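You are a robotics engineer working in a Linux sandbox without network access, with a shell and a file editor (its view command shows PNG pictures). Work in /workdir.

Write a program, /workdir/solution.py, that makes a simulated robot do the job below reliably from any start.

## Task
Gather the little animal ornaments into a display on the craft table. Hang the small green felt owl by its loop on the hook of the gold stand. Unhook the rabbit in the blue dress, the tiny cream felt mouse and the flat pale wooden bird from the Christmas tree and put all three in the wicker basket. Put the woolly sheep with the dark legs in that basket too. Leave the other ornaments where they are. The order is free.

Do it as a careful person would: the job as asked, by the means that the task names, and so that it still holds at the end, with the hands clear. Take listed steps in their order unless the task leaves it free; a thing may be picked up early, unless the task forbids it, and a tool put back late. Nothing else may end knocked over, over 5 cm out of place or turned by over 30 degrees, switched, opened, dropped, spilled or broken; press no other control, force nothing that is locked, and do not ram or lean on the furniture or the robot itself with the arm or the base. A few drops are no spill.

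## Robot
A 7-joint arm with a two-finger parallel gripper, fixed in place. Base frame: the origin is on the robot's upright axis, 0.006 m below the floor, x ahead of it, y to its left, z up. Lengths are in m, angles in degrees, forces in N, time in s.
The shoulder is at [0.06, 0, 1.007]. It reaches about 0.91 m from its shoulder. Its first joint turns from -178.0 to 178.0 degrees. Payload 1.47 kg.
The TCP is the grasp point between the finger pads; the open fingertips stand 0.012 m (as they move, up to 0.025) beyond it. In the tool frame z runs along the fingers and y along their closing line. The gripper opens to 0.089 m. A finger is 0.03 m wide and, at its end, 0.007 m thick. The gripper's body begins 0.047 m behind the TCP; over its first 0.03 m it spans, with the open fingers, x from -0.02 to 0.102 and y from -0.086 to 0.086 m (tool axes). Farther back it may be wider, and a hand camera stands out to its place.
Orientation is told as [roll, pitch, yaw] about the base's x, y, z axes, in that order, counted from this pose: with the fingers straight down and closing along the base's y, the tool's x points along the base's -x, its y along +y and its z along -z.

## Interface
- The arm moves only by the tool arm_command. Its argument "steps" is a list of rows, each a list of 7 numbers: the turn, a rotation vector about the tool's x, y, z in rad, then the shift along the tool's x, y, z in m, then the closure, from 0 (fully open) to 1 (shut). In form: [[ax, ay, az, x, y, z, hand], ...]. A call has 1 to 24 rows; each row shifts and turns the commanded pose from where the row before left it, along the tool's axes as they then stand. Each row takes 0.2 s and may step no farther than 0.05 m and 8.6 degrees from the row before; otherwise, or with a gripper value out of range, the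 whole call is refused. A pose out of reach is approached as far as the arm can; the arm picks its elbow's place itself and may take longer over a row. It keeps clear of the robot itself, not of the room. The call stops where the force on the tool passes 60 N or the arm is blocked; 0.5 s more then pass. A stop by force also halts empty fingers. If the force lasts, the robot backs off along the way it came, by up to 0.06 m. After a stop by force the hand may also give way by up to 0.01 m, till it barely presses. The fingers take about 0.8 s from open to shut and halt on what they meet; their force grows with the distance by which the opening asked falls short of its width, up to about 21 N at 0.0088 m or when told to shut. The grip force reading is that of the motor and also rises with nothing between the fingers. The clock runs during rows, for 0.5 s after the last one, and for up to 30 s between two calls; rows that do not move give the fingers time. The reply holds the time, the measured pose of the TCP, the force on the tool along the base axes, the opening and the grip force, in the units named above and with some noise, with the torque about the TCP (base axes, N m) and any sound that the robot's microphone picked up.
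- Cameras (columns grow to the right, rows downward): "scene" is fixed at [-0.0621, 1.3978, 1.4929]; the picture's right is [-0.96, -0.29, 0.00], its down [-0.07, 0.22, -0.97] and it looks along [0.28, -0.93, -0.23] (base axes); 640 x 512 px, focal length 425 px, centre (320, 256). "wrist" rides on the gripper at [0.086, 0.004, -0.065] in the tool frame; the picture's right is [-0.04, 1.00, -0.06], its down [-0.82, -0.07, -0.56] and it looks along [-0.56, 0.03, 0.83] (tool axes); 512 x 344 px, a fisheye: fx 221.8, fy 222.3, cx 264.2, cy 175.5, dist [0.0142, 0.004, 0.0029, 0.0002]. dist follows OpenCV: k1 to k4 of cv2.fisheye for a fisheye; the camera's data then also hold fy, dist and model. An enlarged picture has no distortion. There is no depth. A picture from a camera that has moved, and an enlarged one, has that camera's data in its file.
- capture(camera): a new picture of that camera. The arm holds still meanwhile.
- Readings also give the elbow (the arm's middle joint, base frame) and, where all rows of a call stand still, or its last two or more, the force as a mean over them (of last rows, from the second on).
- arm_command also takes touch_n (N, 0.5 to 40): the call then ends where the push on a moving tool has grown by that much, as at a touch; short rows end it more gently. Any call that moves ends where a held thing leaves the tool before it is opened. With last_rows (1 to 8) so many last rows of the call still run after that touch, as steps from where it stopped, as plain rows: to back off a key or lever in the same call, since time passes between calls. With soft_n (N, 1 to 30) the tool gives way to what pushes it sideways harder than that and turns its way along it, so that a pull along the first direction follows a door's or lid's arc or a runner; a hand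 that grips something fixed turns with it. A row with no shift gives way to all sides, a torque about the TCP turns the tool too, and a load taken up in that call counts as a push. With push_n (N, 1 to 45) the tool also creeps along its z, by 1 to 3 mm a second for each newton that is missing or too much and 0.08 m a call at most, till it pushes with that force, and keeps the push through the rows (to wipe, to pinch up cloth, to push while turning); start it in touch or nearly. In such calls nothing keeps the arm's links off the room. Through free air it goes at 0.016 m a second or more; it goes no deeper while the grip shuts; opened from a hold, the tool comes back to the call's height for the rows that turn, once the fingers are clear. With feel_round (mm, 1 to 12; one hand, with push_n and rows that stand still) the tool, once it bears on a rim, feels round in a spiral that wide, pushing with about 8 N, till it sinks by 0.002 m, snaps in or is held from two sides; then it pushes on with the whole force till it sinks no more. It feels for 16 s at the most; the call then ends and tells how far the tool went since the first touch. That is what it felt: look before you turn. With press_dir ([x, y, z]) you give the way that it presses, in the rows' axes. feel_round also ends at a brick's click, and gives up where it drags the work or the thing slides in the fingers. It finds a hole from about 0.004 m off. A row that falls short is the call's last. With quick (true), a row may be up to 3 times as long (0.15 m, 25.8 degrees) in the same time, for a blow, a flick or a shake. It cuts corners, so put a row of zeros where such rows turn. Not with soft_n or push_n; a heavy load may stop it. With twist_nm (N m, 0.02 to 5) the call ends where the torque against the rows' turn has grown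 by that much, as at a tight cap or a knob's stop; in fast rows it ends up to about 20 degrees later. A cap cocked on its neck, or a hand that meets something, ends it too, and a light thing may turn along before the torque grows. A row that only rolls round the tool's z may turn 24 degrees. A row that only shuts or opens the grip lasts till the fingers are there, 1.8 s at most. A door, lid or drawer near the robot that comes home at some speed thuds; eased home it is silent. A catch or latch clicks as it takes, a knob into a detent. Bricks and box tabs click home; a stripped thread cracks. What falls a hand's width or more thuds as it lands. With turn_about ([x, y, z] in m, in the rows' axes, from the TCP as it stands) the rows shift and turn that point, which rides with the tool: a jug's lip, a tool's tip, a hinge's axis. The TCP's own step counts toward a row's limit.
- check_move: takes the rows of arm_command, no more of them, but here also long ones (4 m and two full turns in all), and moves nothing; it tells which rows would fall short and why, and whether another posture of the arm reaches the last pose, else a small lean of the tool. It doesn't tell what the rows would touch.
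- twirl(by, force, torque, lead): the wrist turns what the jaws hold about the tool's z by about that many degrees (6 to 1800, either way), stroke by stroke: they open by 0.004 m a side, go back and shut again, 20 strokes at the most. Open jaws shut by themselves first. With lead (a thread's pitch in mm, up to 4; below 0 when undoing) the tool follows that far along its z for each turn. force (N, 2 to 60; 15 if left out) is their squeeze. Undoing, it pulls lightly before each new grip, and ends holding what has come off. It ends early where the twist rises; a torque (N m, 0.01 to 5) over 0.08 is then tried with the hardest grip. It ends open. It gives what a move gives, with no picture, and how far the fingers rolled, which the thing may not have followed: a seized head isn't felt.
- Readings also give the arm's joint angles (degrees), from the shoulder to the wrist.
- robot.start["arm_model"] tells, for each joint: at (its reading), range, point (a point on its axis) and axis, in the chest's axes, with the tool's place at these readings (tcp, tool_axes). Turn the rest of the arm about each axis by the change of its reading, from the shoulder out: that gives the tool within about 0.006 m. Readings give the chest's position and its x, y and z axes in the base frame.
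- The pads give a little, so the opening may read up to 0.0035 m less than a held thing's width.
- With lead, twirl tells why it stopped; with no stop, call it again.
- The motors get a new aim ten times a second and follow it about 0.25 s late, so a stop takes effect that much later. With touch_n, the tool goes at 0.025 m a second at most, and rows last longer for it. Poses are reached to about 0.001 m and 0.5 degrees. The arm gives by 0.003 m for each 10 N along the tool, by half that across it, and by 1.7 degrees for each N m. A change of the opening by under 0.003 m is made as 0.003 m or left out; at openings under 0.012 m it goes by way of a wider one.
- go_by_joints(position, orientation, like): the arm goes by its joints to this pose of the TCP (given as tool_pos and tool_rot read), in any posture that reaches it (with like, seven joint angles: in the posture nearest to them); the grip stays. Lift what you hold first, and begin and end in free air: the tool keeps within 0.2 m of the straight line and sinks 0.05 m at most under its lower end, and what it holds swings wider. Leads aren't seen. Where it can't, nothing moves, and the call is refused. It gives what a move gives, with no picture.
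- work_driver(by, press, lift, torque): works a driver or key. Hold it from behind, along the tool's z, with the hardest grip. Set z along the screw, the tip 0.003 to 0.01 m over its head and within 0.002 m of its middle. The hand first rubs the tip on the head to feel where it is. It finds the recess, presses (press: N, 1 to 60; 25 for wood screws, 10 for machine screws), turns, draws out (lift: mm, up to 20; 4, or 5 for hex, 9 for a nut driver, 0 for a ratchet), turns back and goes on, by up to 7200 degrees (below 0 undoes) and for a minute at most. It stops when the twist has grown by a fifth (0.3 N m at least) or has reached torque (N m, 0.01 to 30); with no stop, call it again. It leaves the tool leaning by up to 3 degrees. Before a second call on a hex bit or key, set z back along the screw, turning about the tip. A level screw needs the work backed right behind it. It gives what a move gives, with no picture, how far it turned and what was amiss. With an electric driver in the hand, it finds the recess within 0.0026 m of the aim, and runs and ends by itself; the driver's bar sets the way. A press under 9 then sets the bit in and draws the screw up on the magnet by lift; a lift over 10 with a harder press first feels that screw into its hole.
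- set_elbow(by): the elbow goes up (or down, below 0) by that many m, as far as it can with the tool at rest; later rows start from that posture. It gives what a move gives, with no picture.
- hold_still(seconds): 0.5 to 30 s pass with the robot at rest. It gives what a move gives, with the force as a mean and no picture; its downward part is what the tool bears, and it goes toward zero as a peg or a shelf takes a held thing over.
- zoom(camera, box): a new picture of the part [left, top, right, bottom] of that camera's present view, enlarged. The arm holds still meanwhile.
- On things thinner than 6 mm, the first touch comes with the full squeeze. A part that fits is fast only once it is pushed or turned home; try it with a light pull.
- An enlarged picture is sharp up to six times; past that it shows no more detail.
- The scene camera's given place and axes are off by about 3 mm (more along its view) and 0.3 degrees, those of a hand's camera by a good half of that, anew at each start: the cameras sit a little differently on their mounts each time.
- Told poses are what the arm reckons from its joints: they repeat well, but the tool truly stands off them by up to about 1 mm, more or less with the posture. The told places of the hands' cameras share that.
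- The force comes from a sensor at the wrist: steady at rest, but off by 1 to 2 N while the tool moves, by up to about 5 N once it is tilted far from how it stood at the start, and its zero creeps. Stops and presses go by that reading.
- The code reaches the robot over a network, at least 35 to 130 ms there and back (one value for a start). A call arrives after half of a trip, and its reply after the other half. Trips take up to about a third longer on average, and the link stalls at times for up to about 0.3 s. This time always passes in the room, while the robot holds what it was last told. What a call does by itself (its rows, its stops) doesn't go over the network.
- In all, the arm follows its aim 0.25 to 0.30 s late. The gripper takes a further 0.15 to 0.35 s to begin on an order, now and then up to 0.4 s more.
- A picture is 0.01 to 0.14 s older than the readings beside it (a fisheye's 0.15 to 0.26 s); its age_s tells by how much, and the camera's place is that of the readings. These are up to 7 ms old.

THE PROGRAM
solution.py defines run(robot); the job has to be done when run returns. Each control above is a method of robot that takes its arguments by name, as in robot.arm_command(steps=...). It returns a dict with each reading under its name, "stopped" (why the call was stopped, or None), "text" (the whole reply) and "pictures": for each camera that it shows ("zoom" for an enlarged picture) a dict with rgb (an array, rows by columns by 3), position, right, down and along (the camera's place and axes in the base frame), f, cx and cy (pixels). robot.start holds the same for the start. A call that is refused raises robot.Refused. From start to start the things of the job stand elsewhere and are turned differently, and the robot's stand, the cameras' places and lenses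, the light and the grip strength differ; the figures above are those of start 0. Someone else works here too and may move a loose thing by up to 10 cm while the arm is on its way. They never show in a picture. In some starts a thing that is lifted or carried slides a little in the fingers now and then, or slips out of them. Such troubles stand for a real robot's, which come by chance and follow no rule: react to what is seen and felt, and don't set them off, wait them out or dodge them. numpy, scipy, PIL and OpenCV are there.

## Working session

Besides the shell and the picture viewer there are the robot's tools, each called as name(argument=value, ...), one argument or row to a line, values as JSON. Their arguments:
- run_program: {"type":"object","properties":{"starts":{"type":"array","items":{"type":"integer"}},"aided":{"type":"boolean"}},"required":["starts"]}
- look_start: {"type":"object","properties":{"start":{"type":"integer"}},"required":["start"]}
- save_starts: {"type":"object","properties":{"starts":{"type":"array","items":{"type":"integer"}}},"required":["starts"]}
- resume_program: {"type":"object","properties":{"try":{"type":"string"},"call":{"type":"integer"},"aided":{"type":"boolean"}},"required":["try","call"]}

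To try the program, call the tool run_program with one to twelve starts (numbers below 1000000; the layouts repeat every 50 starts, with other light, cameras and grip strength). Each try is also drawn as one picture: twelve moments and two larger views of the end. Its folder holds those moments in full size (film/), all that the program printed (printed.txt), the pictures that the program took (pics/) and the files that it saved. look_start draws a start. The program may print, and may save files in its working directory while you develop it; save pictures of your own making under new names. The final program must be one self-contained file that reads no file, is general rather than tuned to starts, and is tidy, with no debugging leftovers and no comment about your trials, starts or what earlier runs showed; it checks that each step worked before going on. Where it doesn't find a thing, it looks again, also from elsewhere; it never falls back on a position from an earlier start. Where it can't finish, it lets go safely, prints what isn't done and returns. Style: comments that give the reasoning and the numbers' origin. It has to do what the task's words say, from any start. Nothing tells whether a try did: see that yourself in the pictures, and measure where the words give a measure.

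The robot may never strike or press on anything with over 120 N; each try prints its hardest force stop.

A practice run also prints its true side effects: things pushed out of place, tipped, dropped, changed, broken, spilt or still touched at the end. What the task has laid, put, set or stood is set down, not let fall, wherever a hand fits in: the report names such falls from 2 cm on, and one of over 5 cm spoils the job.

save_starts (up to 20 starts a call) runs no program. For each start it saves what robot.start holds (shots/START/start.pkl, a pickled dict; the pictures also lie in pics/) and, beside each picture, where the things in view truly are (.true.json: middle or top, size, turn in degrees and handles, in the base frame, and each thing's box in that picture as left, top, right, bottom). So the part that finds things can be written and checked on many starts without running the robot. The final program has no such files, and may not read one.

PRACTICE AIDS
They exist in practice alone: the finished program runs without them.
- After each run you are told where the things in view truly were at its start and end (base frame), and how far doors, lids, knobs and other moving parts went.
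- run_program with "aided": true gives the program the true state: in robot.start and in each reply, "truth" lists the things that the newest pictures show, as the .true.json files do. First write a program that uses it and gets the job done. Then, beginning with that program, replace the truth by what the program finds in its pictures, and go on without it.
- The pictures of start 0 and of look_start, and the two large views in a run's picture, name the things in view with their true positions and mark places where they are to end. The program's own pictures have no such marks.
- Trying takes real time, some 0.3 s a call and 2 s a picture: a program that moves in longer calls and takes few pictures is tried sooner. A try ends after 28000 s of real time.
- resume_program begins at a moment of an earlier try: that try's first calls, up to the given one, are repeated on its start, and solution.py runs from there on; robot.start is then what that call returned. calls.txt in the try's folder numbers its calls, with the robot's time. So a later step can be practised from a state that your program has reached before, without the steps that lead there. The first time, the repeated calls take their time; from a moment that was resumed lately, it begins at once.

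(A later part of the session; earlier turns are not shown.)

View /workdir/pics/m.png

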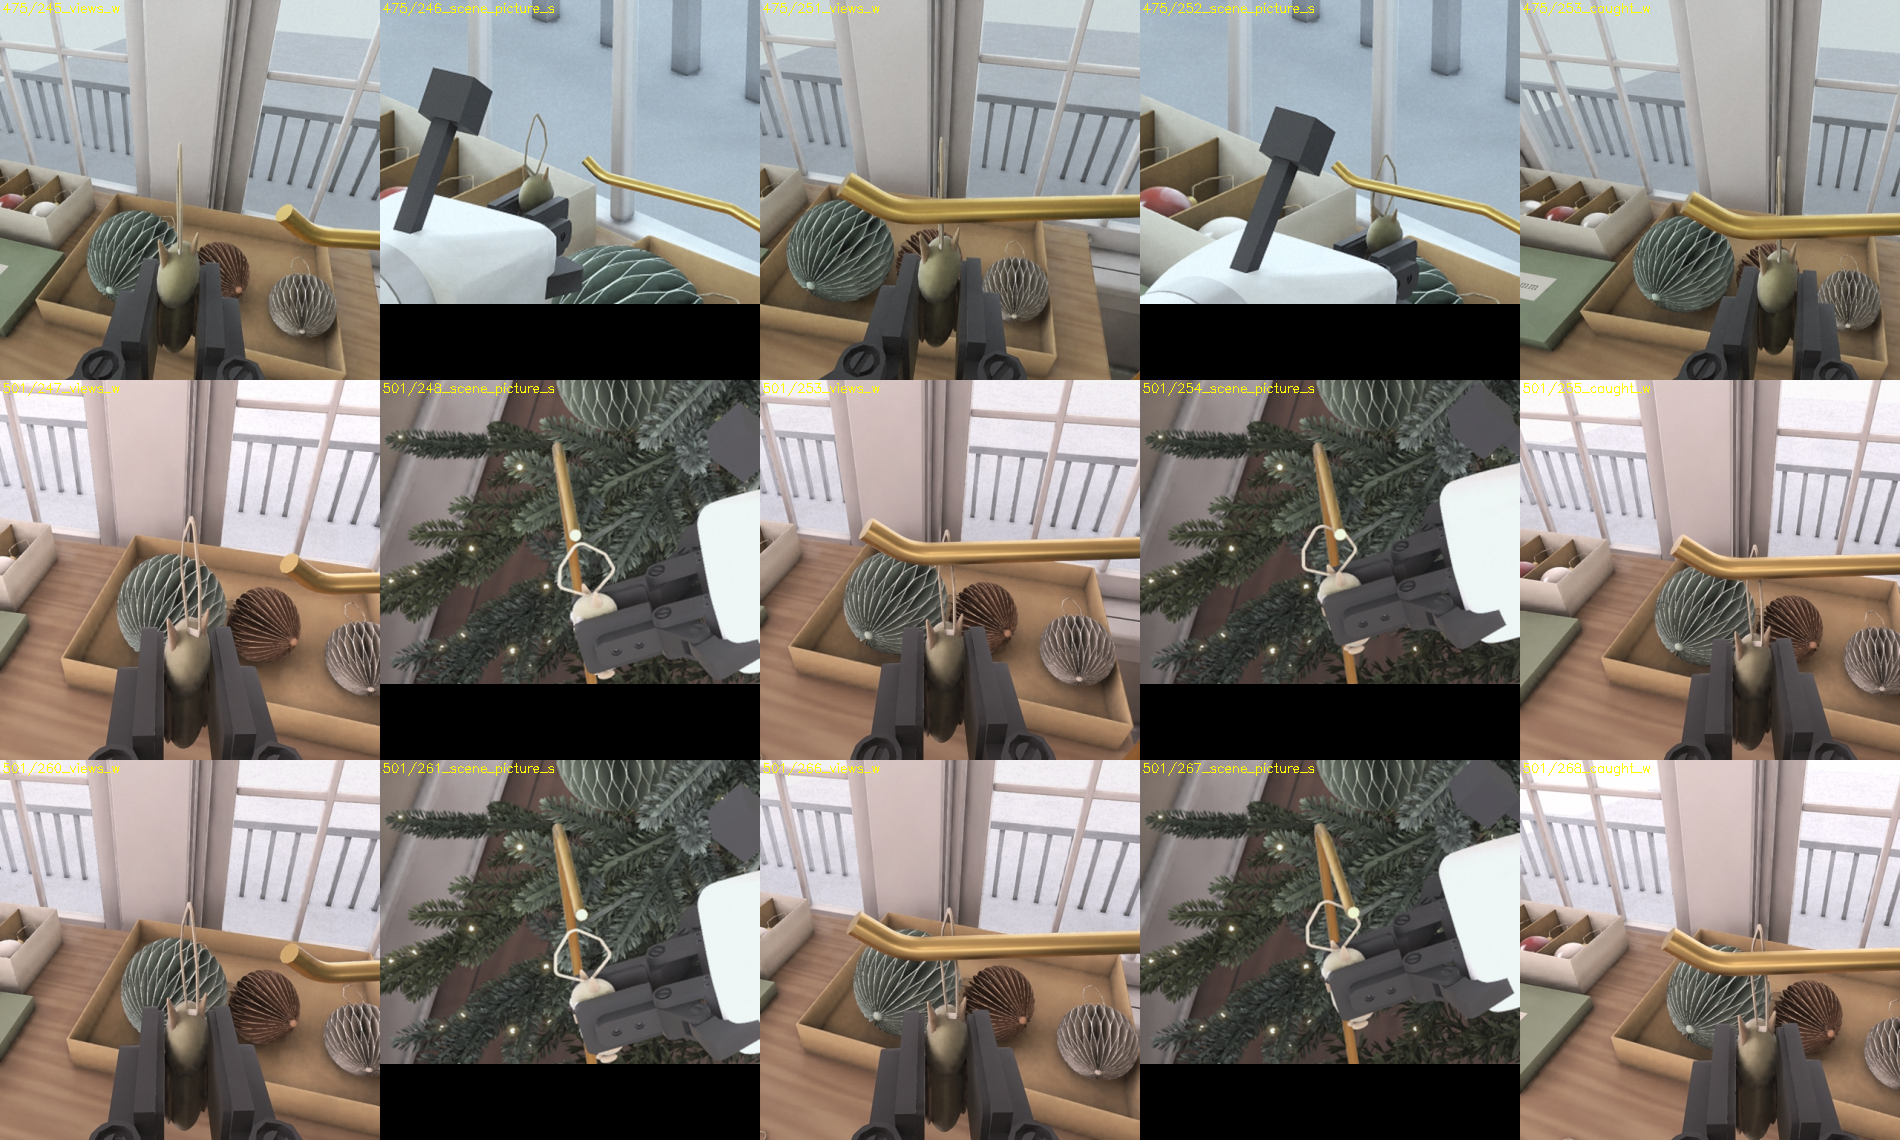

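```bash
cd /workdir; wc -l src/*; cat build.sh; cat src/e_arm.py
```

```text
  166 src/a_geometry.py
  166 src/b_tree.py
  219 src/c_table.py
   86 src/d_owl.py
  215 src/e_arm.py
  151 src/f_room.py
  156 src/f_whook.py
  496 src/g_job.py
 1655 total
cd /workdir; cat src/*.py > solution.py; [ "$1" = final ] || cat dev/tail.py $2 >> solution.py; python3 -c "import solution"; wc -l solution.py


# ----------------------------------------------------------------------------
# The arm
# ----------------------------------------------------------------------------

SHOULDER = np.array([0.06, 0, 1.007])
FINGERS_DOWN = np.diag([-1.0, 1, -1])  # the pose from which the robot counts roll, pitch and yaw
HAND = 0.247  # from the wrist to the TCP, along the tool
REACH = 0.63  # from shoulder to wrist; by the arm's model it is fully stretched at 0.649
ROLL = 150  # degrees to either side; the last joint ends at 175, and a drifting elbow uses up some
WIDEST = 0.089
THINNEST = 2 * MM  # the bird's plate reads over twice that, empty fingers 0
TOUCH = 3.0  # N; the force reading is off by up to 2 N while the tool moves


class Trouble(Exception):
    """A step did not work; the text tells what was seen or felt."""


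class Slipped(Trouble):
    """The thing that was carried is no longer between the pads."""


class FellShort(Trouble):
    """The arm did not get to a pose."""


def polar(degrees, radius, height):
    return level(SHOULDER) + radius * heading(degrees) + height * UP


def azimuth(point):
    return bearing(point - SHOULDER)


def radial(point):
    return np.linalg.norm(level(point - SHOULDER), axis=-1)


def aim(yaw, pitch):
    """Tool axes for fingers that point along a bearing, pitched down, with the camera on top."""
    return turn(UP, yaw) @ turn(Y, pitch) @ np.column_stack([UP, -Y, X])


def roll(position, axes):
    """How far the wrist is rolled from the middle of its range, where the fingers close across the arm's plane."""
    across = heading(azimuth(position) - 90) @ axes
    return np.degrees(np.arctan2(across[..., 0], across[..., 1]))


def fingertips(gap):
    """How far the fingertips stand beyond the TCP: they swing on 55 mm links."""
    return np.sqrt(0.055**2 - (gap / 2 - 0.009)**2) - 0.030


def stretch(position, axes):
    """How far the wrist gets from the shoulder: it sits 0.076 m off the tool's axis."""
    behind = position - HAND * axes[..., 2] - SHOULDER
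    along = (behind * axes[..., 2]).sum(-1)
    return np.hypot(along, np.linalg.norm(np.cross(behind, axes[..., 2]), axis=-1) - 0.076)


def within_reach(position, axes, pivot=None):
    """The axes, with the fingers raised (outward, or about a pivot) as far as it takes to get there."""
    pivot = heading(azimuth(position) - 90) if pivot is None else pivot
    leaned = turn(pivot, np.arange(0, 50, 2)) @ axes
    return leaned[np.argmin(np.maximum(stretch(position, leaned), REACH))]


class Arm:
    """Checked moves and aimed pictures."""

    def __init__(self, robot):
        self.robot, self.closure = robot, 0.0
        self.carrying, self.hard_stops = False, 0
        self.way_out = []  # poses that lead back to free air, the nearest last
        self.lenses = {camera: self.picture(camera=camera) for camera in ("wrist", "scene")}
        self.note(robot.start)
        wrist = View(self.lenses["wrist"])
        self.camera = self.axes.T @ (wrist.eye - self.position)
        self.camera_axes = self.axes.T @ wrist.axes

    def call(self, control, **arguments):
        try:
            return getattr(self.robot, control)(**arguments)
        except self.robot.Refused as refusal:
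            raise Trouble(f"{control} was refused: {refusal}") from None

    def note(self, reply):
        """Take over a reply's readings; tell why the call stopped, if it did."""
        self.position = np.array(reply["tool_pos"])
        self.axes = Rotation.from_euler("xyz", reply["tool_rot"], degrees=True).as_matrix() @ FINGERS_DOWN
        self.gap, self.joints = reply["finger_gap"], np.array(reply["joint angles"])
        self.force = np.array(reply["ft_force"])
        if self.carrying and self.gap < THINNEST:
            self.carrying = False
            raise Slipped("it slipped from the fingers")
        return reply["stopped"] or ""

    def follow(self, path, axes, step, touch):
        """Go along path(0..1) while turning to the axes. False if a touch ended the move."""
        spin = Rotation.from_matrix(self.axes.T @ axes).as_rotvec()
        longest = max(distance(path(t), path(t + 0.05)) for t in np.arange(0, 0.99, 0.05)) / 0.05
        count = int(np.ceil(max(longest / step, angle_between(self.axes, axes) / 8, 1)))
        rows = []
        for i in range(count):
            now = self.axes @ Rotation.from_rotvec(spin * i / count).as_matrix()
            shift = now.T @ (path((i + 1) / count) - path(i / count))
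            rows.append([*(spin / count).tolist(), *shift.tolist(), self.closure])
        options = {"touch_n": touch} if touch else {}
        for first in range(0, count, 24):
            stopped = self.note(self.call("arm_command", steps=rows[first:first + 24], **options))
            if "as much as was asked" in stopped:
                return False
            if "left the tool" in stopped:
                # Once the fingers have followed up, their gap tells whether it is gone or has only slid.
                self.wait(1)
                done = min(np.linspace(0, 1, 101), key=lambda t: distance(path(t), self.position))
                miss = self.position - path(done)
                return self.follow(lambda t: path(done + t * (1 - done)) + (1 - t) * miss, axes, step, touch)
            if stopped:
                self.hard_stops += 1
                raise Trouble(stopped)
        # A pose out of reach does not count as a stop. A twig's pull alone holds the arm back by less.
        if distance(self.position, path(1)) > 0.015 or angle_between(self.axes, axes) > 5:
            raise FellShort("the arm fell short of a pose")
        return True

    def move(self, position, axes=None, step=0.04, touch=None):
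        """Go in a straight line."""
        start = self.position
        return self.follow(lambda t: start + t * (position - start), self.axes if axes is None else axes,
                           step, touch)

    def feel(self, position, axes=None):
        """Go slowly in a straight line; False if the tool touched something on the way."""
        return self.move(position, axes, step=5 * MM, touch=TOUCH)

    def stroke(self, shift):
        """Go slowly sideways, with the fingertips kept lightly on what they touch."""
        row = [0, 0, 0, *(self.axes.T @ shift / 24).tolist(), self.closure]
        self.note(self.call("arm_command", steps=[row] * 24, push_n=TOUCH))

    def swing(self, position, axes, step=0.04, touch=None):
        """Go on an arc about the shoulder, which keeps the wrist away from the robot's body."""
        start, end = (np.array([azimuth(p), radial(p), p[2]]) for p in (self.position, position))
        rolled = roll(position, axes) - roll(self.position, self.axes)
        if abs(rolled) > 100:
            # Go in halves: the shortest turn might lead through the end of the wrist's range.
            half = (end - start) / 2
            halfway = polar(*(start + half)), turn(UP, half[0]) @ self.axes @ turn(UP, rolled / 2)
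            return self.swing(*halfway, step, touch) and self.swing(position, axes, step, touch)
        return self.follow(lambda t: polar(*(start + t * (end - start))), within_reach(position, axes), step, touch)

    def mark_way_out(self):
        self.way_out.append((self.position, self.axes))

    def back_out(self, keep=0):
        """Go back through the marked poses, all but the first few."""
        while len(self.way_out) > keep:
            self.move(*self.way_out.pop(), step=0.012)

    def grip(self, gap):
        self.carrying = False
        self.closure = float(np.clip(1 - gap / WIDEST, 0, 1))
        self.note(self.call("arm_command", steps=[[0] * 6 + [self.closure]] * 3))

    def take(self):
        """Shut the fingers fully: plush keeps giving, and would work loose from any fixed opening."""
        self.grip(0)
        self.wait(0.5)
        if self.gap < THINNEST:
            raise Trouble("the fingers shut on nothing")
        self.carrying = True

    def let_go(self, gap):
        """Open in stages, so that the squeezed felt does not spring away."""
        for stage in np.linspace(self.gap, gap, 4)[1:]:
            self.grip(stage)

    def wait(self, seconds):
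        self.note(self.call("hold_still", seconds=seconds))

    def raise_elbow(self):
        self.note(self.call("set_elbow", by=0.1))

    def unflip(self):
        """Bend the wrist back if it has passed through straight; a long move would wind it up from there."""
        if self.joints[5] < 0:
            hinge = heading(-90 - self.joints[6])  # that joint's axis in the tool's frame, by the arm's model
            self.move(self.position, self.axes @ turn(hinge, 10 - self.joints[5]))

    def untwist(self, position, axes):
        """Take a pose with the rolling joints near their middles; long moves let them wind up."""
        angles = Rotation.from_matrix(axes @ FINGERS_DOWN).as_euler("xyz", degrees=True)
        self.note(self.call("go_by_joints", position=position.tolist(), orientation=angles.tolist(),
                            like=[azimuth(position), -5, 0, 85, 0, 100, 0]))

    def place_camera(self, eye, axes, step=0.04, touch=None):
        return self.swing(eye - axes @ self.camera, axes, step, touch)

    def picture(self, box=None, camera="wrist"):
        if box is None:
            return self.call("capture", camera=camera)["pictures"][camera]
        return self.call("zoom", camera=camera, box=[int(edge) for edge in box])["pictures"]["zoom"]

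    def close_up(self, point, radius, camera="wrist"):
        """An enlarged picture of what lies within a radius of a point."""
        lens = View(self.lenses[camera])
        if camera == "wrist":
            lens.eye, lens.axes = self.position + self.axes @ self.camera, self.axes @ self.camera_axes
        half = min(lens.pixels(radius, point), 110)  # wider boxes come out with too little detail
        middle = np.clip(lens.project(point), half, lens.size - half)
        return self.picture([*(middle - half), *(middle + half)], camera)
```

```bash
cd /workdir; cat src/g_job.py | head -420
```

```text
# ----------------------------------------------------------------------------
# The job
# ----------------------------------------------------------------------------

# The least scores at which a thing counts as found in a close look.
LYING_LIKENESS = {"sheep": 0.47, "owl": 0.53, "mouse": 0.52, "bird": 0.55, "rabbit": 0.68, "basket": 0.35,
                  "foot": 0.57}
HANGING_LIKENESS = {"mouse": 0.45, "bird": 0.74, "rabbit": 0.5}


class Job:
    def __init__(self, robot):
        self.arm = Arm(robot)
        self.at_tree = False
        self.table = None  # its height
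        self.table_end = 15.0  # the bearing of its right end; until it is seen, where to look for it
        self.table_views, self.tree_views = [], []
        self.table_surveys = self.tree_surveys = 0
        self.basket = self.foot = None
        self.tree = None  # the middle of what was pictured of it
        self.lying = {"sheep", "owl"}  # the animals that are neither on the tree nor in their places
        self.blocked = dict.fromkeys(ANIMALS, 0)  # how often a finger has met something where each lies
        self.taken = np.zeros((0, 3))  # the parts of the basket's floor that animals cover

    # Getting about

    def unwind(self):
        """Leave the start pose, rolling the wrist toward the middle of its range."""
        arm = self.arm
        way = -np.sign(arm.joints[6])
        arm.move(arm.position + 0.3 * (self.hub() - arm.position), arm.axes @ turn(UP, 20 * way))
        arm.move(self.hub(), arm.axes @ turn(UP, 90 * way))

    def hub(self):
        """Free air over the table's near edge, higher than the stand."""
        return polar(self.table_end + 25, 0.42, 1.22)

    def pass_gate(self):
        """Beside the tree there is room to turn the hand between level and down."""
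        self.arm.swing(polar(self.table_end, 0.36, 1.5), aim(self.table_end, 10))

    def face_tree(self, degrees):
        """With the arm folded, the fingers stay a hand's length short of the twigs."""
        self.at_tree = True
        self.arm.unflip()
        self.arm.swing(polar(degrees, 0.31, 1.51), aim(degrees, 0))

    def to_table(self):
        arm = self.arm
        arm.back_out()
        if self.at_tree:
            self.face_tree(azimuth(arm.position))
            self.pass_gate()
            self.at_tree = False
        pose = self.hub(), aim(azimuth(self.hub()), 90)
        with suppress(FellShort):  # with a joint at its end, the rest of the way goes by the joints
            arm.swing(*pose)
        arm.untwist(*pose)

    def to_tree(self, degrees):
        if not self.at_tree:
            self.to_table()
            self.pass_gate()
        self.face_tree(degrees)

    # Finding things on the table

    def get_bearings(self):
        """Find the gold stand, which marks the table's end toward the tree."""
        self.unwind()
        for aside in (0, 30, -30):
            self.to_table()
            self.arm.swing(self.hub(), aim(azimuth(self.hub()) + aside, 60))
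            # A table's usual height is near enough for a bearing.
            foot = lying_candidates([TableView(self.arm.picture())], "foot", 0.75)[0]
            if foot.likeness > LYING_LIKENESS["foot"]:
                self.table_end = azimuth(foot.middle) - 8
                return
        raise Trouble("the table with the stand was not seen")

    def survey_table(self):
        """Picture the table from four places, other ones each time."""
        arm = self.arm
        self.to_table()
        start = self.table_end + (0, 20, 8)[self.table_surveys % 3]
        self.table_surveys += 1
        views = []
        for degrees, radius, height in ((40, 0.47, 1.25), (30, 0.35, 1.15), (15, 0.47, 1.25), (5, 0.35, 1.15)):
            arm.swing(polar(start + degrees, radius, height), aim(start + degrees, 60))
            views.append(TableView(arm.picture()))
        self.table_views, self.table = views, self.table or table_height(views)
        self.basket, self.foot = (lying_candidates(views, kind, self.table)[0] for kind in ("basket", "foot"))

    def find(self, name, look):
        """The result of a close look; if there is none, that of another after a new survey."""
        for again in (not self.table_views, True):
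            if again:
                self.survey_table()
            found = look()
            if found is not None:
                return found
        raise Trouble(f"the {name} was not seen on the table")

    def look_at_animal(self, kind):
        """An animal on the table and its loop, each of its likeliest places seen from two sides."""
        for guess in lying_candidates(self.table_views, kind, self.table)[:3]:
            gap, away = beside_basket(guess.middle, self.basket)
            if gap < -0.03:
                continue
            over, pictures = guess.middle + 0.11 * ramp(gap, 0.07, 0) * away, []  # to see past the rim
            # The hand stays nearer to the robot than the stand is, unless it passes well beside it.
            out = azimuth(over)
            limit = 0.72 if out > azimuth(self.foot.middle) + 18 else radial(self.foot.middle) - 0.15
            over = polar(out, min(radial(over), limit), self.table + 0.24)
            for aside in (0.07, -0.04):
                self.arm.place_camera(over + aside * heading(out + 90), aim(out, 72))
                pictures.append(self.arm.close_up(guess.middle, 0.12))
            found = self.recognise(kind, pictures, guess.middle)
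            if found:
                return found
        return None

    def recognise(self, kind, pictures, near):
        """The animal and its loop, if close pictures show something more like it than like any other."""
        views = [TableView(picture) for picture in pictures]
        for _, middle, _, _ in lying_candidates(views, kind, self.table, near):
            if not all(view.frames(middle, 0.035) for view in views):
                continue  # the picture's edge may cut an animal's size off a larger thing
            fits = {other: fit_lying(views, other, middle) for other in self.lying | {kind}}
            margins = {other: fit[0].likeness - LYING_LIKENESS[other] for other, fit in fits.items()}
            # Glints on the stand's foot look a little like a pale animal.
            least = 0.08 if distance(middle, self.foot.middle) < 0.055 else 0
            if margins[kind] >= max(least, *margins.values()) and beside_basket(middle, self.basket)[0] > -0.03:
                # A body looks much the same from either end; its loop tells which is the head.
                ways = [(fit, lying_loop([LoopView(picture) for picture in pictures], fit)) for fit in fits[kind]]
                return max(ways, key=lambda way: way[0].likeness + way[1].seen.mean())
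        return None

    def look_at_basket(self):
        """Measure the basket anew, and tell which parts of its floor are taken."""
        place = self.basket.middle
        for _ in range(3):
            # From straight above, the outline is the rim. The hand leans aside, out of the way.
            self.arm.place_camera(polar(azimuth(place), radial(place) + 0.03, self.table + 0.34),
                                  aim(azimuth(place), 75) @ turn(X, 30))
            view = TableView(self.arm.picture())
            basket = lying_candidates([view], "basket", self.table, place)[0]
            if basket.likeness < 0.25:
                break
            if distance(level(basket.middle), level(place)) < 0.03 and basket.likeness > LYING_LIKENESS["basket"]:
                # Its two ends look alike; keep calling the same one its front.
                self.basket = basket._replace(yaw=self.basket.yaw + wrap(basket.yaw - self.basket.yaw, 180))
                return taken_floor(view, self.basket, self.table)
            place = basket.middle
        return None

    def basket_stayed(self):
        """A last glance from low over the basket. One end may be out of view, which costs up to 25 mm."""
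        now = lying_candidates([TableView(self.arm.picture())], "basket", self.table, self.basket.middle)[0]
        return distance(level(now.middle), level(self.basket.middle)) < 0.03

    def look_at_stand(self):
        foot = level(self.foot.middle) + self.table * UP
        views, out, top = [], azimuth(foot), foot + ROD[1, 2] * UP
        for aside, up in ((-0.04, 0.17), (0.05, 0.22), (0.14, 0.17)):
            self.arm.place_camera(top - 0.2 * heading(out) + aside * heading(out + 90) + up * UP,
                                  aim(out - 100 * aside, 40))
            views.append(TableView(self.arm.close_up(top, 0.13)))
        stand = Stand(views, foot)
        return stand if stand.score > 0.7 else None

    # Taking and laying down

    def set_fingertips(self, thing, sides, behind, height):
        """Put the shut fingertips down a little behind an animal's middle, on what is about so high there.

        Of the given sides, counted from its head, they face the one with the barest wood. Give that direction.
        """
        arm, place = self.arm, level(thing.middle) + self.table * UP
        options = []
        for yaw in np.add(thing.yaw, sides):
            start, end = place - behind * heading(yaw), place + 0.065 * heading(yaw)
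            grip = table_grip(start, {yaw: 0, yaw + 180: 0, yaw + 90: 10, yaw - 90: 10}, 0, self.basket, self.foot)
            merit = bareness(self.table_views, start) + bareness(self.table_views, end) + 30 * min(grip.room, 0)
            options.append((merit, yaw, grip))
        _, yaw, grip = max(options)
        if grip.room < -2 * CLEARANCE:
            raise Trouble("there is no room for the hand beside it")
        touching = grip.position + height * UP
        arm.grip(0)
        arm.swing(touching + 0.12 * grip.way_up, grip.axes)
        arm.mark_way_out()
        arm.feel(touching - 0.015 * grip.way_up, grip.axes)
        if arm.position[2] > touching[2] + 0.015:
            raise Trouble("the hand met something on its way down")
        return heading(yaw)

    def roll_over(self, owl):
        """Roll the owl off its side, onto its back or belly, under the fingertips."""
        self.arm.stroke(0.035 * self.set_fingertips(owl, [-90, 90], 6 * MM, 2 * PATTERNS["owl"].height))
        self.arm.move(self.arm.position + 0.02 * UP, step=3 * MM)
        self.arm.back_out()

    def shove(self, thing, kind):
        """Push an animal about 4 cm over the table, from any side but that of its loop."""
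        arm, behind = self.arm, PATTERNS[kind].length / 2 + 0.02
        way = self.set_fingertips(thing, np.arange(-120, 121, 30), behind, 0)
        arm.move(arm.position + 2 * MM * UP)
        arm.mark_way_out()
        arm.feel(arm.position + (behind + 0.01) * way)
        arm.back_out()

    def ready_to_take(self, kind, opening):
        """Find an animal, and shift it until it lies fit to be taken. Give it, its loop and the grip."""
        for _ in range(7):
            self.arm.closure = 0.0
            thing, loop = self.find(kind, lambda: self.look_at_animal(kind))
            along = heading(thing.yaw)
            place = thing.middle + along * (along @ (thing.origin - thing.middle) - ANIMALS[kind].grip * MM)
            place[2] -= PATTERNS[kind].height
            # Card boxes look like bare wood. Where a finger has met one, the hand is turned to get past it.
            yaw = thing.yaw + (0, 55, -55, 0)[self.blocked[kind]]
            # The owl's loop should be on the camera's side, which is up when it is hung.
            yaws = {yaw: 0, yaw + 180: 25 if kind == "owl" else 0}
            grip = table_grip(place, yaws, opening, self.basket, self.foot)
            if grip.room < 0 or self.blocked[kind] == 3:
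                self.blocked[kind] = 0
                self.shove(thing, kind)
            elif kind == "owl" and abs(loop.axes[2, 0]) > 0.5:
                # Only a loop that stands on edge ends up open to the hook, which comes from the side.
                self.roll_over(thing)
            else:
                return thing, loop, grip
        raise Trouble("it could not be brought to lie fit to be taken")

    def pick_up(self, kind):
        """Lift an animal off the table; give its loop in the tool's frame."""
        arm, opening = self.arm, ANIMALS[kind].span * MM + 0.028
        thing, loop, (down, axes, _, back) = self.ready_to_take(kind, opening)
        arm.closure = 1 - opening / WIDEST
        arm.swing(down + 0.12 * back, axes)
        if beside_basket(thing.middle, self.basket)[0] > 0.05:
            last_look = fit_lying([TableView(arm.close_up(thing.middle, 0.1))], kind, thing.middle)[0]
            if distance(last_look.middle, thing.middle) > 0.01 or last_look.likeness < 0.6 * thing.likeness:
                raise Trouble("it no longer lies where it was seen")
        arm.mark_way_out()
        clear = arm.feel(down + 0.05 * back, axes)
        arm.mark_way_out()
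        if not clear or arm.feel(down - 0.015 * back) or arm.position[2] > down[2] + 0.012:
            self.blocked[kind] += 1
            raise Trouble("the fingers did not meet the table where it was seen")
        self.blocked[kind] = 0
        self.table = arm.position[2] - hand_depth(axes, opening)
        # The fingertips come forward as they shut.
        arm.move(level(arm.position) + (self.table + hand_depth(axes, 0.025) + 1.5 * MM) * UP)
        loop = loop.relative(arm.position, arm.axes)
        arm.take()
        arm.back_out()
        return loop

    def lay_in_basket(self, kind, way_round):
        """Lower the hand onto a free part of the basket's floor, and open it there."""
        arm, animal = self.arm, ANIMALS[kind]
        balls = MM * (np.array(animal.balls) + [animal.grip, 0]) * [way_round, 1]
        opening = max(animal.width * MM, arm.gap) + 0.011
        for choice in range(3):
            place, axes = free_spots(self.basket, self.table, self.taken, balls, opening)[choice]
            arm.swing(place + 0.15 * UP, axes)
            arm.mark_way_out()
            # Someone may have moved the basket meanwhile; the later choices follow a fresh measurement.
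            if (choice > 0 or self.basket_stayed()) and arm.feel(place + BASKET_RIM * UP, axes):
                arm.mark_way_out()
                arm.feel(place - 6 * MM * UP)
            # It may come to rest on the other animals; a touch any higher is the wall or the rim.
            if arm.position[2] < place[2] + 0.04:
                break
            arm.back_out()
            self.find("basket", self.look_at_basket)
        else:
            raise Trouble("the hand could not get down into the basket")
        arm.move(arm.position + 3 * MM * UP)  # fingers that bear on the floor would drag the basket along
        arm.let_go(opening)
        if kind == "bird":
            # Left on edge it would stand 6 cm tall, in the way of what comes next. A finger lays it over.
            inward = arm.axes[:, 1] * np.copysign(1, level(self.basket.middle - place) @ arm.axes[:, 1])
            arm.move(arm.position + 0.032 * UP, step=0.012)
            arm.feel(arm.position + 0.03 * inward + 0.008 * UP)
        arm.back_out()
        arm.grip(0)
        if arm.gap > THINNEST:
            raise Trouble("it clings to the fingers")
        arm.closure = 0.0

    def check_basket(self, kind, felt):
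        """Make sure that an animal has arrived; `felt` tells whether the pads held it all the way down."""
        now = self.find("basket", self.look_at_basket)
        new = [point for point in now if not (np.linalg.norm(self.taken - point, axis=1) < 8 * MM).any()]
        share = len(new) * 5**2 / ANIMALS[kind].area  # the points lie 5 mm apart
        if not felt and share < 0.6:
            raise Trouble("it was not seen in the basket")
        if share < 0.25:
            # It may be hidden among the others. If the hand has dragged it out again, it lies on the table.
            self.survey_table()
            if self.look_at_animal(kind):
                raise Trouble("it lies beside the basket")
            print(f"The {kind}: it was let go in the basket, but cannot be told from the others there.")
        self.taken = now

    def set_down(self):
        """Open the hand on a bare part of the table, for whatever may still be in it."""
        arm = self.arm
        arm.swing(self.hub(), aim(azimuth(self.hub()), 60))
        place = bare_spot(TableView(arm.picture()), self.table, self.foot)
        grip = table_grip(place, {azimuth(place) + 90: 0, azimuth(place) - 90: 0}, 0.06, self.basket, self.foot)
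        arm.swing(place + 0.17 * UP, grip.axes)
        arm.mark_way_out()
        arm.feel(place)
        arm.let_go(0.06)
        self.to_table()

    # The tree

    def survey_tree(self):
        """Picture the tree's near side from four places, other ones each time."""
        arm, degrees = self.arm, self.table_end - 55
        for _ in range(3):
            self.to_tree(degrees)
            seen = foliage_bearing(View(arm.picture()))
            degrees = degrees - 20 if seen is None else seen
        up = (0, -0.04, 0.03)[self.tree_surveys % 3]
        self.tree_surveys += 1
        views = []
        # The hand turns as it moves, so that all four pictures frame the same part of the tree.
        for aside, height, pitch in ((0.0, 1.52, 3), (-0.06, 1.48, 0), (-0.12, 1.53, 5), (-0.17, 1.49, 0)):
            arm.swing(polar(degrees, 0.29, height + up) + aside * heading(degrees + 90),
                      aim(degrees - 150 * aside - 8, pitch))
            views.append(TreeView(arm.picture([140, 0, 390, 250])))
        self.tree_views, self.tree = views, polar(degrees - 5, 0.56, 1.52)

    def look_at_hanging(self, guess):
        """An ornament on the tree, seen closely from three sides."""
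        arm, out, views = self.arm, azimuth(guess.knot), []
        half = -0.45 * outline_samples(guess.kind)[0][:, 1].min()  # about half its length
        self.to_tree(out)
        for aside, up in ((0.04, 0.0), (-0.03, 0.06), (-0.1, 0.0)):
            eye = guess.knot - 0.18 * heading(out) + aside * heading(out + 90) + up * UP
            arm.mark_way_out()
            # A wrong guess may lie deep in the tree, with twigs in the way.
            if not arm.place_camera(eye, aim(out - 120 * aside, 0), step=8 * MM, touch=TOUCH):
                arm.back_out()
                return None
            views.append(TreeView(arm.close_up(guess.knot + (0.005 - half) * UP, 0.045 + half)))
        arm.way_out.clear()
        thing = Hanging(views, guess.kind, guess.knot, 8 * MM)
        return thing if thing.body > HANGING_LIKENESS[thing.kind] and thing.loop > 0.25 else None

    def find_hanging(self, kind):
        """Look closely at an ornament's likeliest places on the tree; if that fails, again after a new survey."""
        for again in (not self.tree_views, True):
            if again:
                self.survey_tree()
            for guess in hanging_candidates(self.tree_views, kind, self.tree):
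                thing = guess.body > 0.8 * HANGING_LIKENESS[kind] and self.look_at_hanging(guess)
                if thing:
                    return thing
        return None

    def unhook(self, thing):
        """Take an ornament by its body and draw its loop off over the twig's end."""
        arm, animal, out = self.arm, ANIMALS[thing.kind], azimuth(thing.knot)
        inward = out + wrap(thing.loop_yaw - out, 180)
        # Along the twig the way is clear of other twigs; the wrist follows that as far as it can.
        yaw = np.clip(inward, out - 40, out + 40)
        if thing.kind == "bird":
            yaw += 0.4 * wrap(thing.plate_yaw + 90 - yaw, 180)  # it turns on its twig for the rest
        place = thing.knot - animal.grip * MM * UP - 8 * MM * heading(yaw)
        # Lifted so far, the loop has the twig at its widest part.
        lift = 13 * MM * UP
        axes = within_reach(place + lift, aim(yaw, 0), pivot=heading(yaw - 90))
        # At least a centimetre to spare on each side, and no more, for the sake of the twigs around.
        opening = 0.045 if thing.kind == "mouse" else 0.055
        arm.closure = 1 - opening / WIDEST
        arm.move(place - 0.09 * heading(yaw), axes)
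        arm.mark_way_out()
        arm.wait(0.5)
        at_rest = arm.force
        if not arm.feel(place) and distance(arm.position, place) > 5 * MM:
            raise Trouble("the hand met a twig")
        try:
            arm.take()
            arm.move(place + lift, step=4 * MM)
            if not self.draw(place + lift, -heading(inward), at_rest):
                arm.feel(place + lift)
                raise Trouble("its loop did not come off the twig")
        except Trouble:
            arm.let_go(opening)
            raise
        arm.way_out.clear()

    def draw(self, start, along, at_rest):
        """Follow a twig outward in short steps, steering away from any rub. False if the way stays barred."""
        arm, goal = self.arm, start
        for _ in range(35):
            push = arm.force - at_rest
            aside = push - (push @ along) * along
            if np.linalg.norm(aside) > 1.2:  # N, four times the noise at rest
                goal, along = goal + 2.5 * MM * unit(aside), unit(along + 0.08 * unit(aside))
            if np.linalg.norm(push) < TOUCH:
                goal = goal + 6 * MM * along
            arm.move(goal, step=4 * MM)
            # The twigs end within 6 cm of the loops.
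            if distance(goal, start) > 0.085 and distance(arm.force, at_rest) < 2:
                return True
        return False

    # The whole

    def put_in_basket(self, kind):
```

```bash
cd /workdir; sed -n 420,500p src/g_job.py; cat src/f_whook.py
```

```text
    def put_in_basket(self, kind):
        """Bring an animal to the basket from wherever it is now."""
        thing = None if kind in self.lying else self.find_hanging(kind)
        if thing:
            self.unhook(thing)
            self.lying.add(kind)
        if self.at_tree:
            self.to_table()
        way_round, felt = 1, True
        try:
            self.find("basket", self.look_at_basket)
            if not thing:
                way_round = np.sign(self.pick_up(kind).axes[0, 2])
            self.lay_in_basket(kind, way_round)
        except Slipped as slip:
            # What has left the pads may still hang in the fingers' links, so they open in the basket.
            print(f"The {kind}: {slip}.")
            self.arm.back_out()
            self.lay_in_basket(kind, way_round)
            felt = False
        self.check_basket(kind, felt)

    def hang_owl(self):
        """Pick the owl up, thread its loop over the hook, and let it hang. Tell whether it stays there."""
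        hook = Hook(self.arm, self.find("stand", self.look_at_stand))
        loop = self.pick_up("owl")
        # Gripped more than about 25 degrees askew, or head down, its loop could not be squared to the hook.
        if abs(loop.axes[1, 2]) > 0.4 or (aim(0, 16) @ loop.axes)[2, 2] < 0.8:
            raise Trouble("it has to be taken anew where there is more room")
        hook.approach(loop.centred(), self.table)
        hook.thread(loop)
        return hook.release()

    def recover(self):
        """Get back to the hub with open fingers."""
        for _ in range(3):
            try:
                self.to_table()
                if self.arm.closure == 1:
                    self.set_down()
                return
            except Trouble as trouble:
                print(f"On the way back: {trouble}.")
        raise Trouble("the arm could not get back over the table")

    def attempt(self, kind):
        """Bring one animal to its place, beginning anew with fresh pictures after any trouble."""
        for _ in range(7):
            try:
                if kind == "owl":
                    return self.hang_owl()
                self.put_in_basket(kind)
                self.lying.discard(kind)
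                return True
            except Trouble as trouble:
                print(f"The {kind}: {trouble}.")
            self.recover()
            self.table_views, self.tree_views = [], []
            if self.arm.hard_stops > 2:
                raise Trouble("the arm keeps meeting things that were not seen")
        return False


def run(robot):
    undone = list(ANIMALS)
    try:
        job = Job(robot)
        job.get_bearings()
        job.survey_table()
        # The owl comes last, so that nothing shakes the stand once it hangs.
        for kind in ANIMALS:
            if job.attempt(kind):
                undone.remove(kind)
        job.recover()
    except Trouble as trouble:
        print(f"Stopped: {trouble}.")
    print(f"Not done: the {', the '.join(undone)}." if undone else "All five animals are in their places.")


# ----------------------------------------------------------------------------
# Hanging the owl
# ----------------------------------------------------------------------------


class Hook:
    """The work at the stand's hook, watched by both cameras. Held loops are told in the tool's frame."""

    def __init__(self, arm, stand):
        self.arm, self.stand = arm, stand
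        # The way of the loop's middle, over the upturned tip to the level part. It runs a little under
        # the rod's own, since the owl's ears reach into the loop from below.
        self.course = np.array([stand.tip + 0.02 * stand.out, stand.tip + 4 * MM * stand.out,
                                stand.bend + 2 * MM * UP, stand.bend - 0.012 * stand.out]) - 2.5 * MM * UP
        # The hand's camera sees the loop edge on. The fixed one sees its face, but sits less true
        # on its mount, so it is aligned on the stand first.
        self.backdrop = TableView(self.scene_picture())
        self.offset, self.clarity = stand.offset_in(self.backdrop)

    def scene_picture(self):
        return self.arm.close_up(self.stand.tip, 0.08, "scene")

    def views(self, middle):
        """Pictures of a place near the hook; the fixed camera's only if the tree does not hide the stand."""
        wrist = LoopView(self.arm.close_up(middle, 0.045))
        if self.clarity < 0.5:
            return [wrist]
        scene = LoopView(self.scene_picture(), self.backdrop)
        scene.eye -= self.offset
        return [wrist, scene]

    def measured(self, loop):
        """The held loop as it sits now: the felt may have slid or turned between the pads."""
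        arm = self.arm
        guess = loop.centred().moved(arm.position, arm.axes)
        fit = fit_loop(self.views(guess.knot + guess.axes @ LOOP_MIDDLE), guess.knot, guess.axes, (3, 15, 15),
                       tilts=np.arange(-36, 37, 12))
        # Against something of its own colour the cord hardly shows, and chance lines score up to 0.45.
        return fit.relative(arm.position, arm.axes) if fit.seen.mean() > 0.5 else loop.centred()

    def holding(self, loop, point):
        """The tool pose that squares the loop to the hook, with its middle at a point."""
        # With the fingers any more level, the wrist would hang as low as the basket's rim.
        out, rows = azimuth(self.stand.tip), grid(np.arange(-35, 36), np.arange(8, 25))
        R = aim(out + rows[:, 0], rows[:, 1])
        square = np.abs(R @ loop.axes[:, 0] @ self.stand.out) + R @ loop.axes[:, 2] @ UP
        R = R[np.argmax(square + 0.3 * R[:, :, 2] @ heading(out))]
        return point - R @ (loop.knot + loop.axes @ LOOP_MIDDLE), R

    def approach(self, loop, table):
        """Turn the owl upright and bring its loop in front of the hook's tip."""
        arm, out = self.arm, azimuth(self.stand.tip)
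        place, axes = self.holding(loop, self.stand.tip + 0.025 * self.stand.out)
        # The wrist bends over from down to level only while it stays in the arm's plane.
        arm.swing(polar(out, radial(place) - 0.2, table + 0.16), aim(out, 80))
        arm.raise_elbow()
        arm.mark_way_out()
        arm.swing(polar(out, radial(place) - 0.15, place[2]), aim(out, 8))
        arm.mark_way_out()
        arm.move(place - 0.08 * axes[:, 2], axes)
        arm.mark_way_out()
        if not arm.feel(place):
            raise Trouble("the hand met something on its way to the hook")

    def thread(self, loop):
        """Lead the loop over the tip and along the rod, and lower its top onto the rod."""
        arm = self.arm
        for _ in range(3):
            loop = self.measured(loop)
            for point in self.course:
                arm.mark_way_out()
                if not arm.feel(*self.holding(loop, point)):
                    break
            else:
                loop = self.measured(loop)
                if self.caught(loop):
                    return
            arm.back_out(keep=3)  # to the front of the tip
        raise Trouble("the loop did not go over the hook")

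    def caught(self, loop):
        """Whether the rod runs through the loop: it has to look so, and to bear a light pull."""
        arm, stand = self.arm, self.stand
        view = TableView(arm.close_up(stand.bend, 0.045))
        shift, clarity = stand.offset_in(view)
        if clarity < 0.4 or np.linalg.norm(shift) > 0.01:
            raise Trouble("the hook is no longer where it was seen")
        now = loop.moved(arm.position, arm.axes)
        miss = self.course[-1] - now.knot - now.axes @ LOOP_MIDDLE
        if np.linalg.norm(miss @ now.axes[:, 1:]) > 0.01 or cord_on_rod(view, stand) is None:  # 1 cm of play
            return False
        arm.mark_way_out()
        arm.feel(arm.position + miss)
        # The loop's top is 1 cm over the rod now, give or take that play. The stand may tip under the
        # usual touch; at this pace half of it stands out from the noise.
        return not arm.move(arm.position - 0.02 * now.axes[:, 2], step=MM, touch=TOUCH / 2)

    def sliding(self):
        """How far behind the bend the hanging loop has got, if it slides along the rod; None if it stays."""
        places = []
        for seconds in 0.5, 1.5, 6:
            self.arm.wait(seconds)
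            view = TableView(self.arm.close_up(self.stand.bend - 0.03 * self.stand.out, 0.06))
            places.append(cord_on_rod(view, self.stand))
            if places[-1] is None:
                raise Trouble("it was not seen on the hook after letting go")
            if places[-1] - places[0] > 2 * MM:  # twice what a loop at rest seems to move
                return places[-1]
        return None

    def steady(self, place, wrist, short):
        """Stop a sliding owl with the back of the shut fingers, lead it to the bend, and ease away from it.

        The TCP stays so far short of the owl's middle.
        """
        arm, stand = self.arm, self.stand

        def pose(behind, back=short):
            # Level with the owl's middle. The hand turns at the wrist, so the forearm gets no nearer to the tree.
            point = stand.bend - behind * stand.out - 0.05 * UP
            yaw = bearing(point - wrist)
            return point - back * heading(yaw), turn(UP, yaw - bearing(arm.axes[:, 2])) @ arm.axes

        touching = 0.03  # from the middle of the fingers to that of the owl
        # It slides on for some 15 mm until the hand is there; the post stands 0.11 m behind the bend.
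        ahead = min(place + touching + 0.018, 0.08)
        arm.closure = 1.0
        arm.mark_way_out()
        arm.move(*pose(ahead, 0.05))
        if arm.feel(*pose(ahead)) and arm.move(*pose(touching + 5 * MM), step=2 * MM, touch=TOUCH):
            arm.wait(3)
            # The loop only catches if the fingers leave no faster than it slides, 1 to 3 mm a second.
            arm.move(arm.position - 0.015 * stand.out, step=0.25 * MM)
        arm.move(arm.position - 0.05 * arm.axes[:, 2], step=0.01)
        arm.closure = 0.0
        arm.back_out(keep=2)

    def release(self):
        """Let go, and see that the owl hangs. False if it does not come to rest."""
        arm = self.arm
        del arm.way_out[2:]  # the empty hand leaves straight back, not along the rod
        arm.move(arm.position + 2 * MM * UP)
        arm.let_go(0.055)
        wrist = arm.position - HAND * arm.axes[:, 2]
        arm.move(arm.position - 0.1 * arm.axes[:, 2], step=0.012)
        # The rod falls a little toward the post. Whether a sliding loop catches on it again is largely
        # chance, so there are many tries, each with the owl touched at another place than in the last.
        for short in np.tile([0.013, 0.009, 0.017], 13):
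            place = self.sliding()
            if place is None:
                return True
            self.steady(place, wrist, short)
        print("The owl: it hangs, but was not seen to stop sliding along the rod.")
        return False
```

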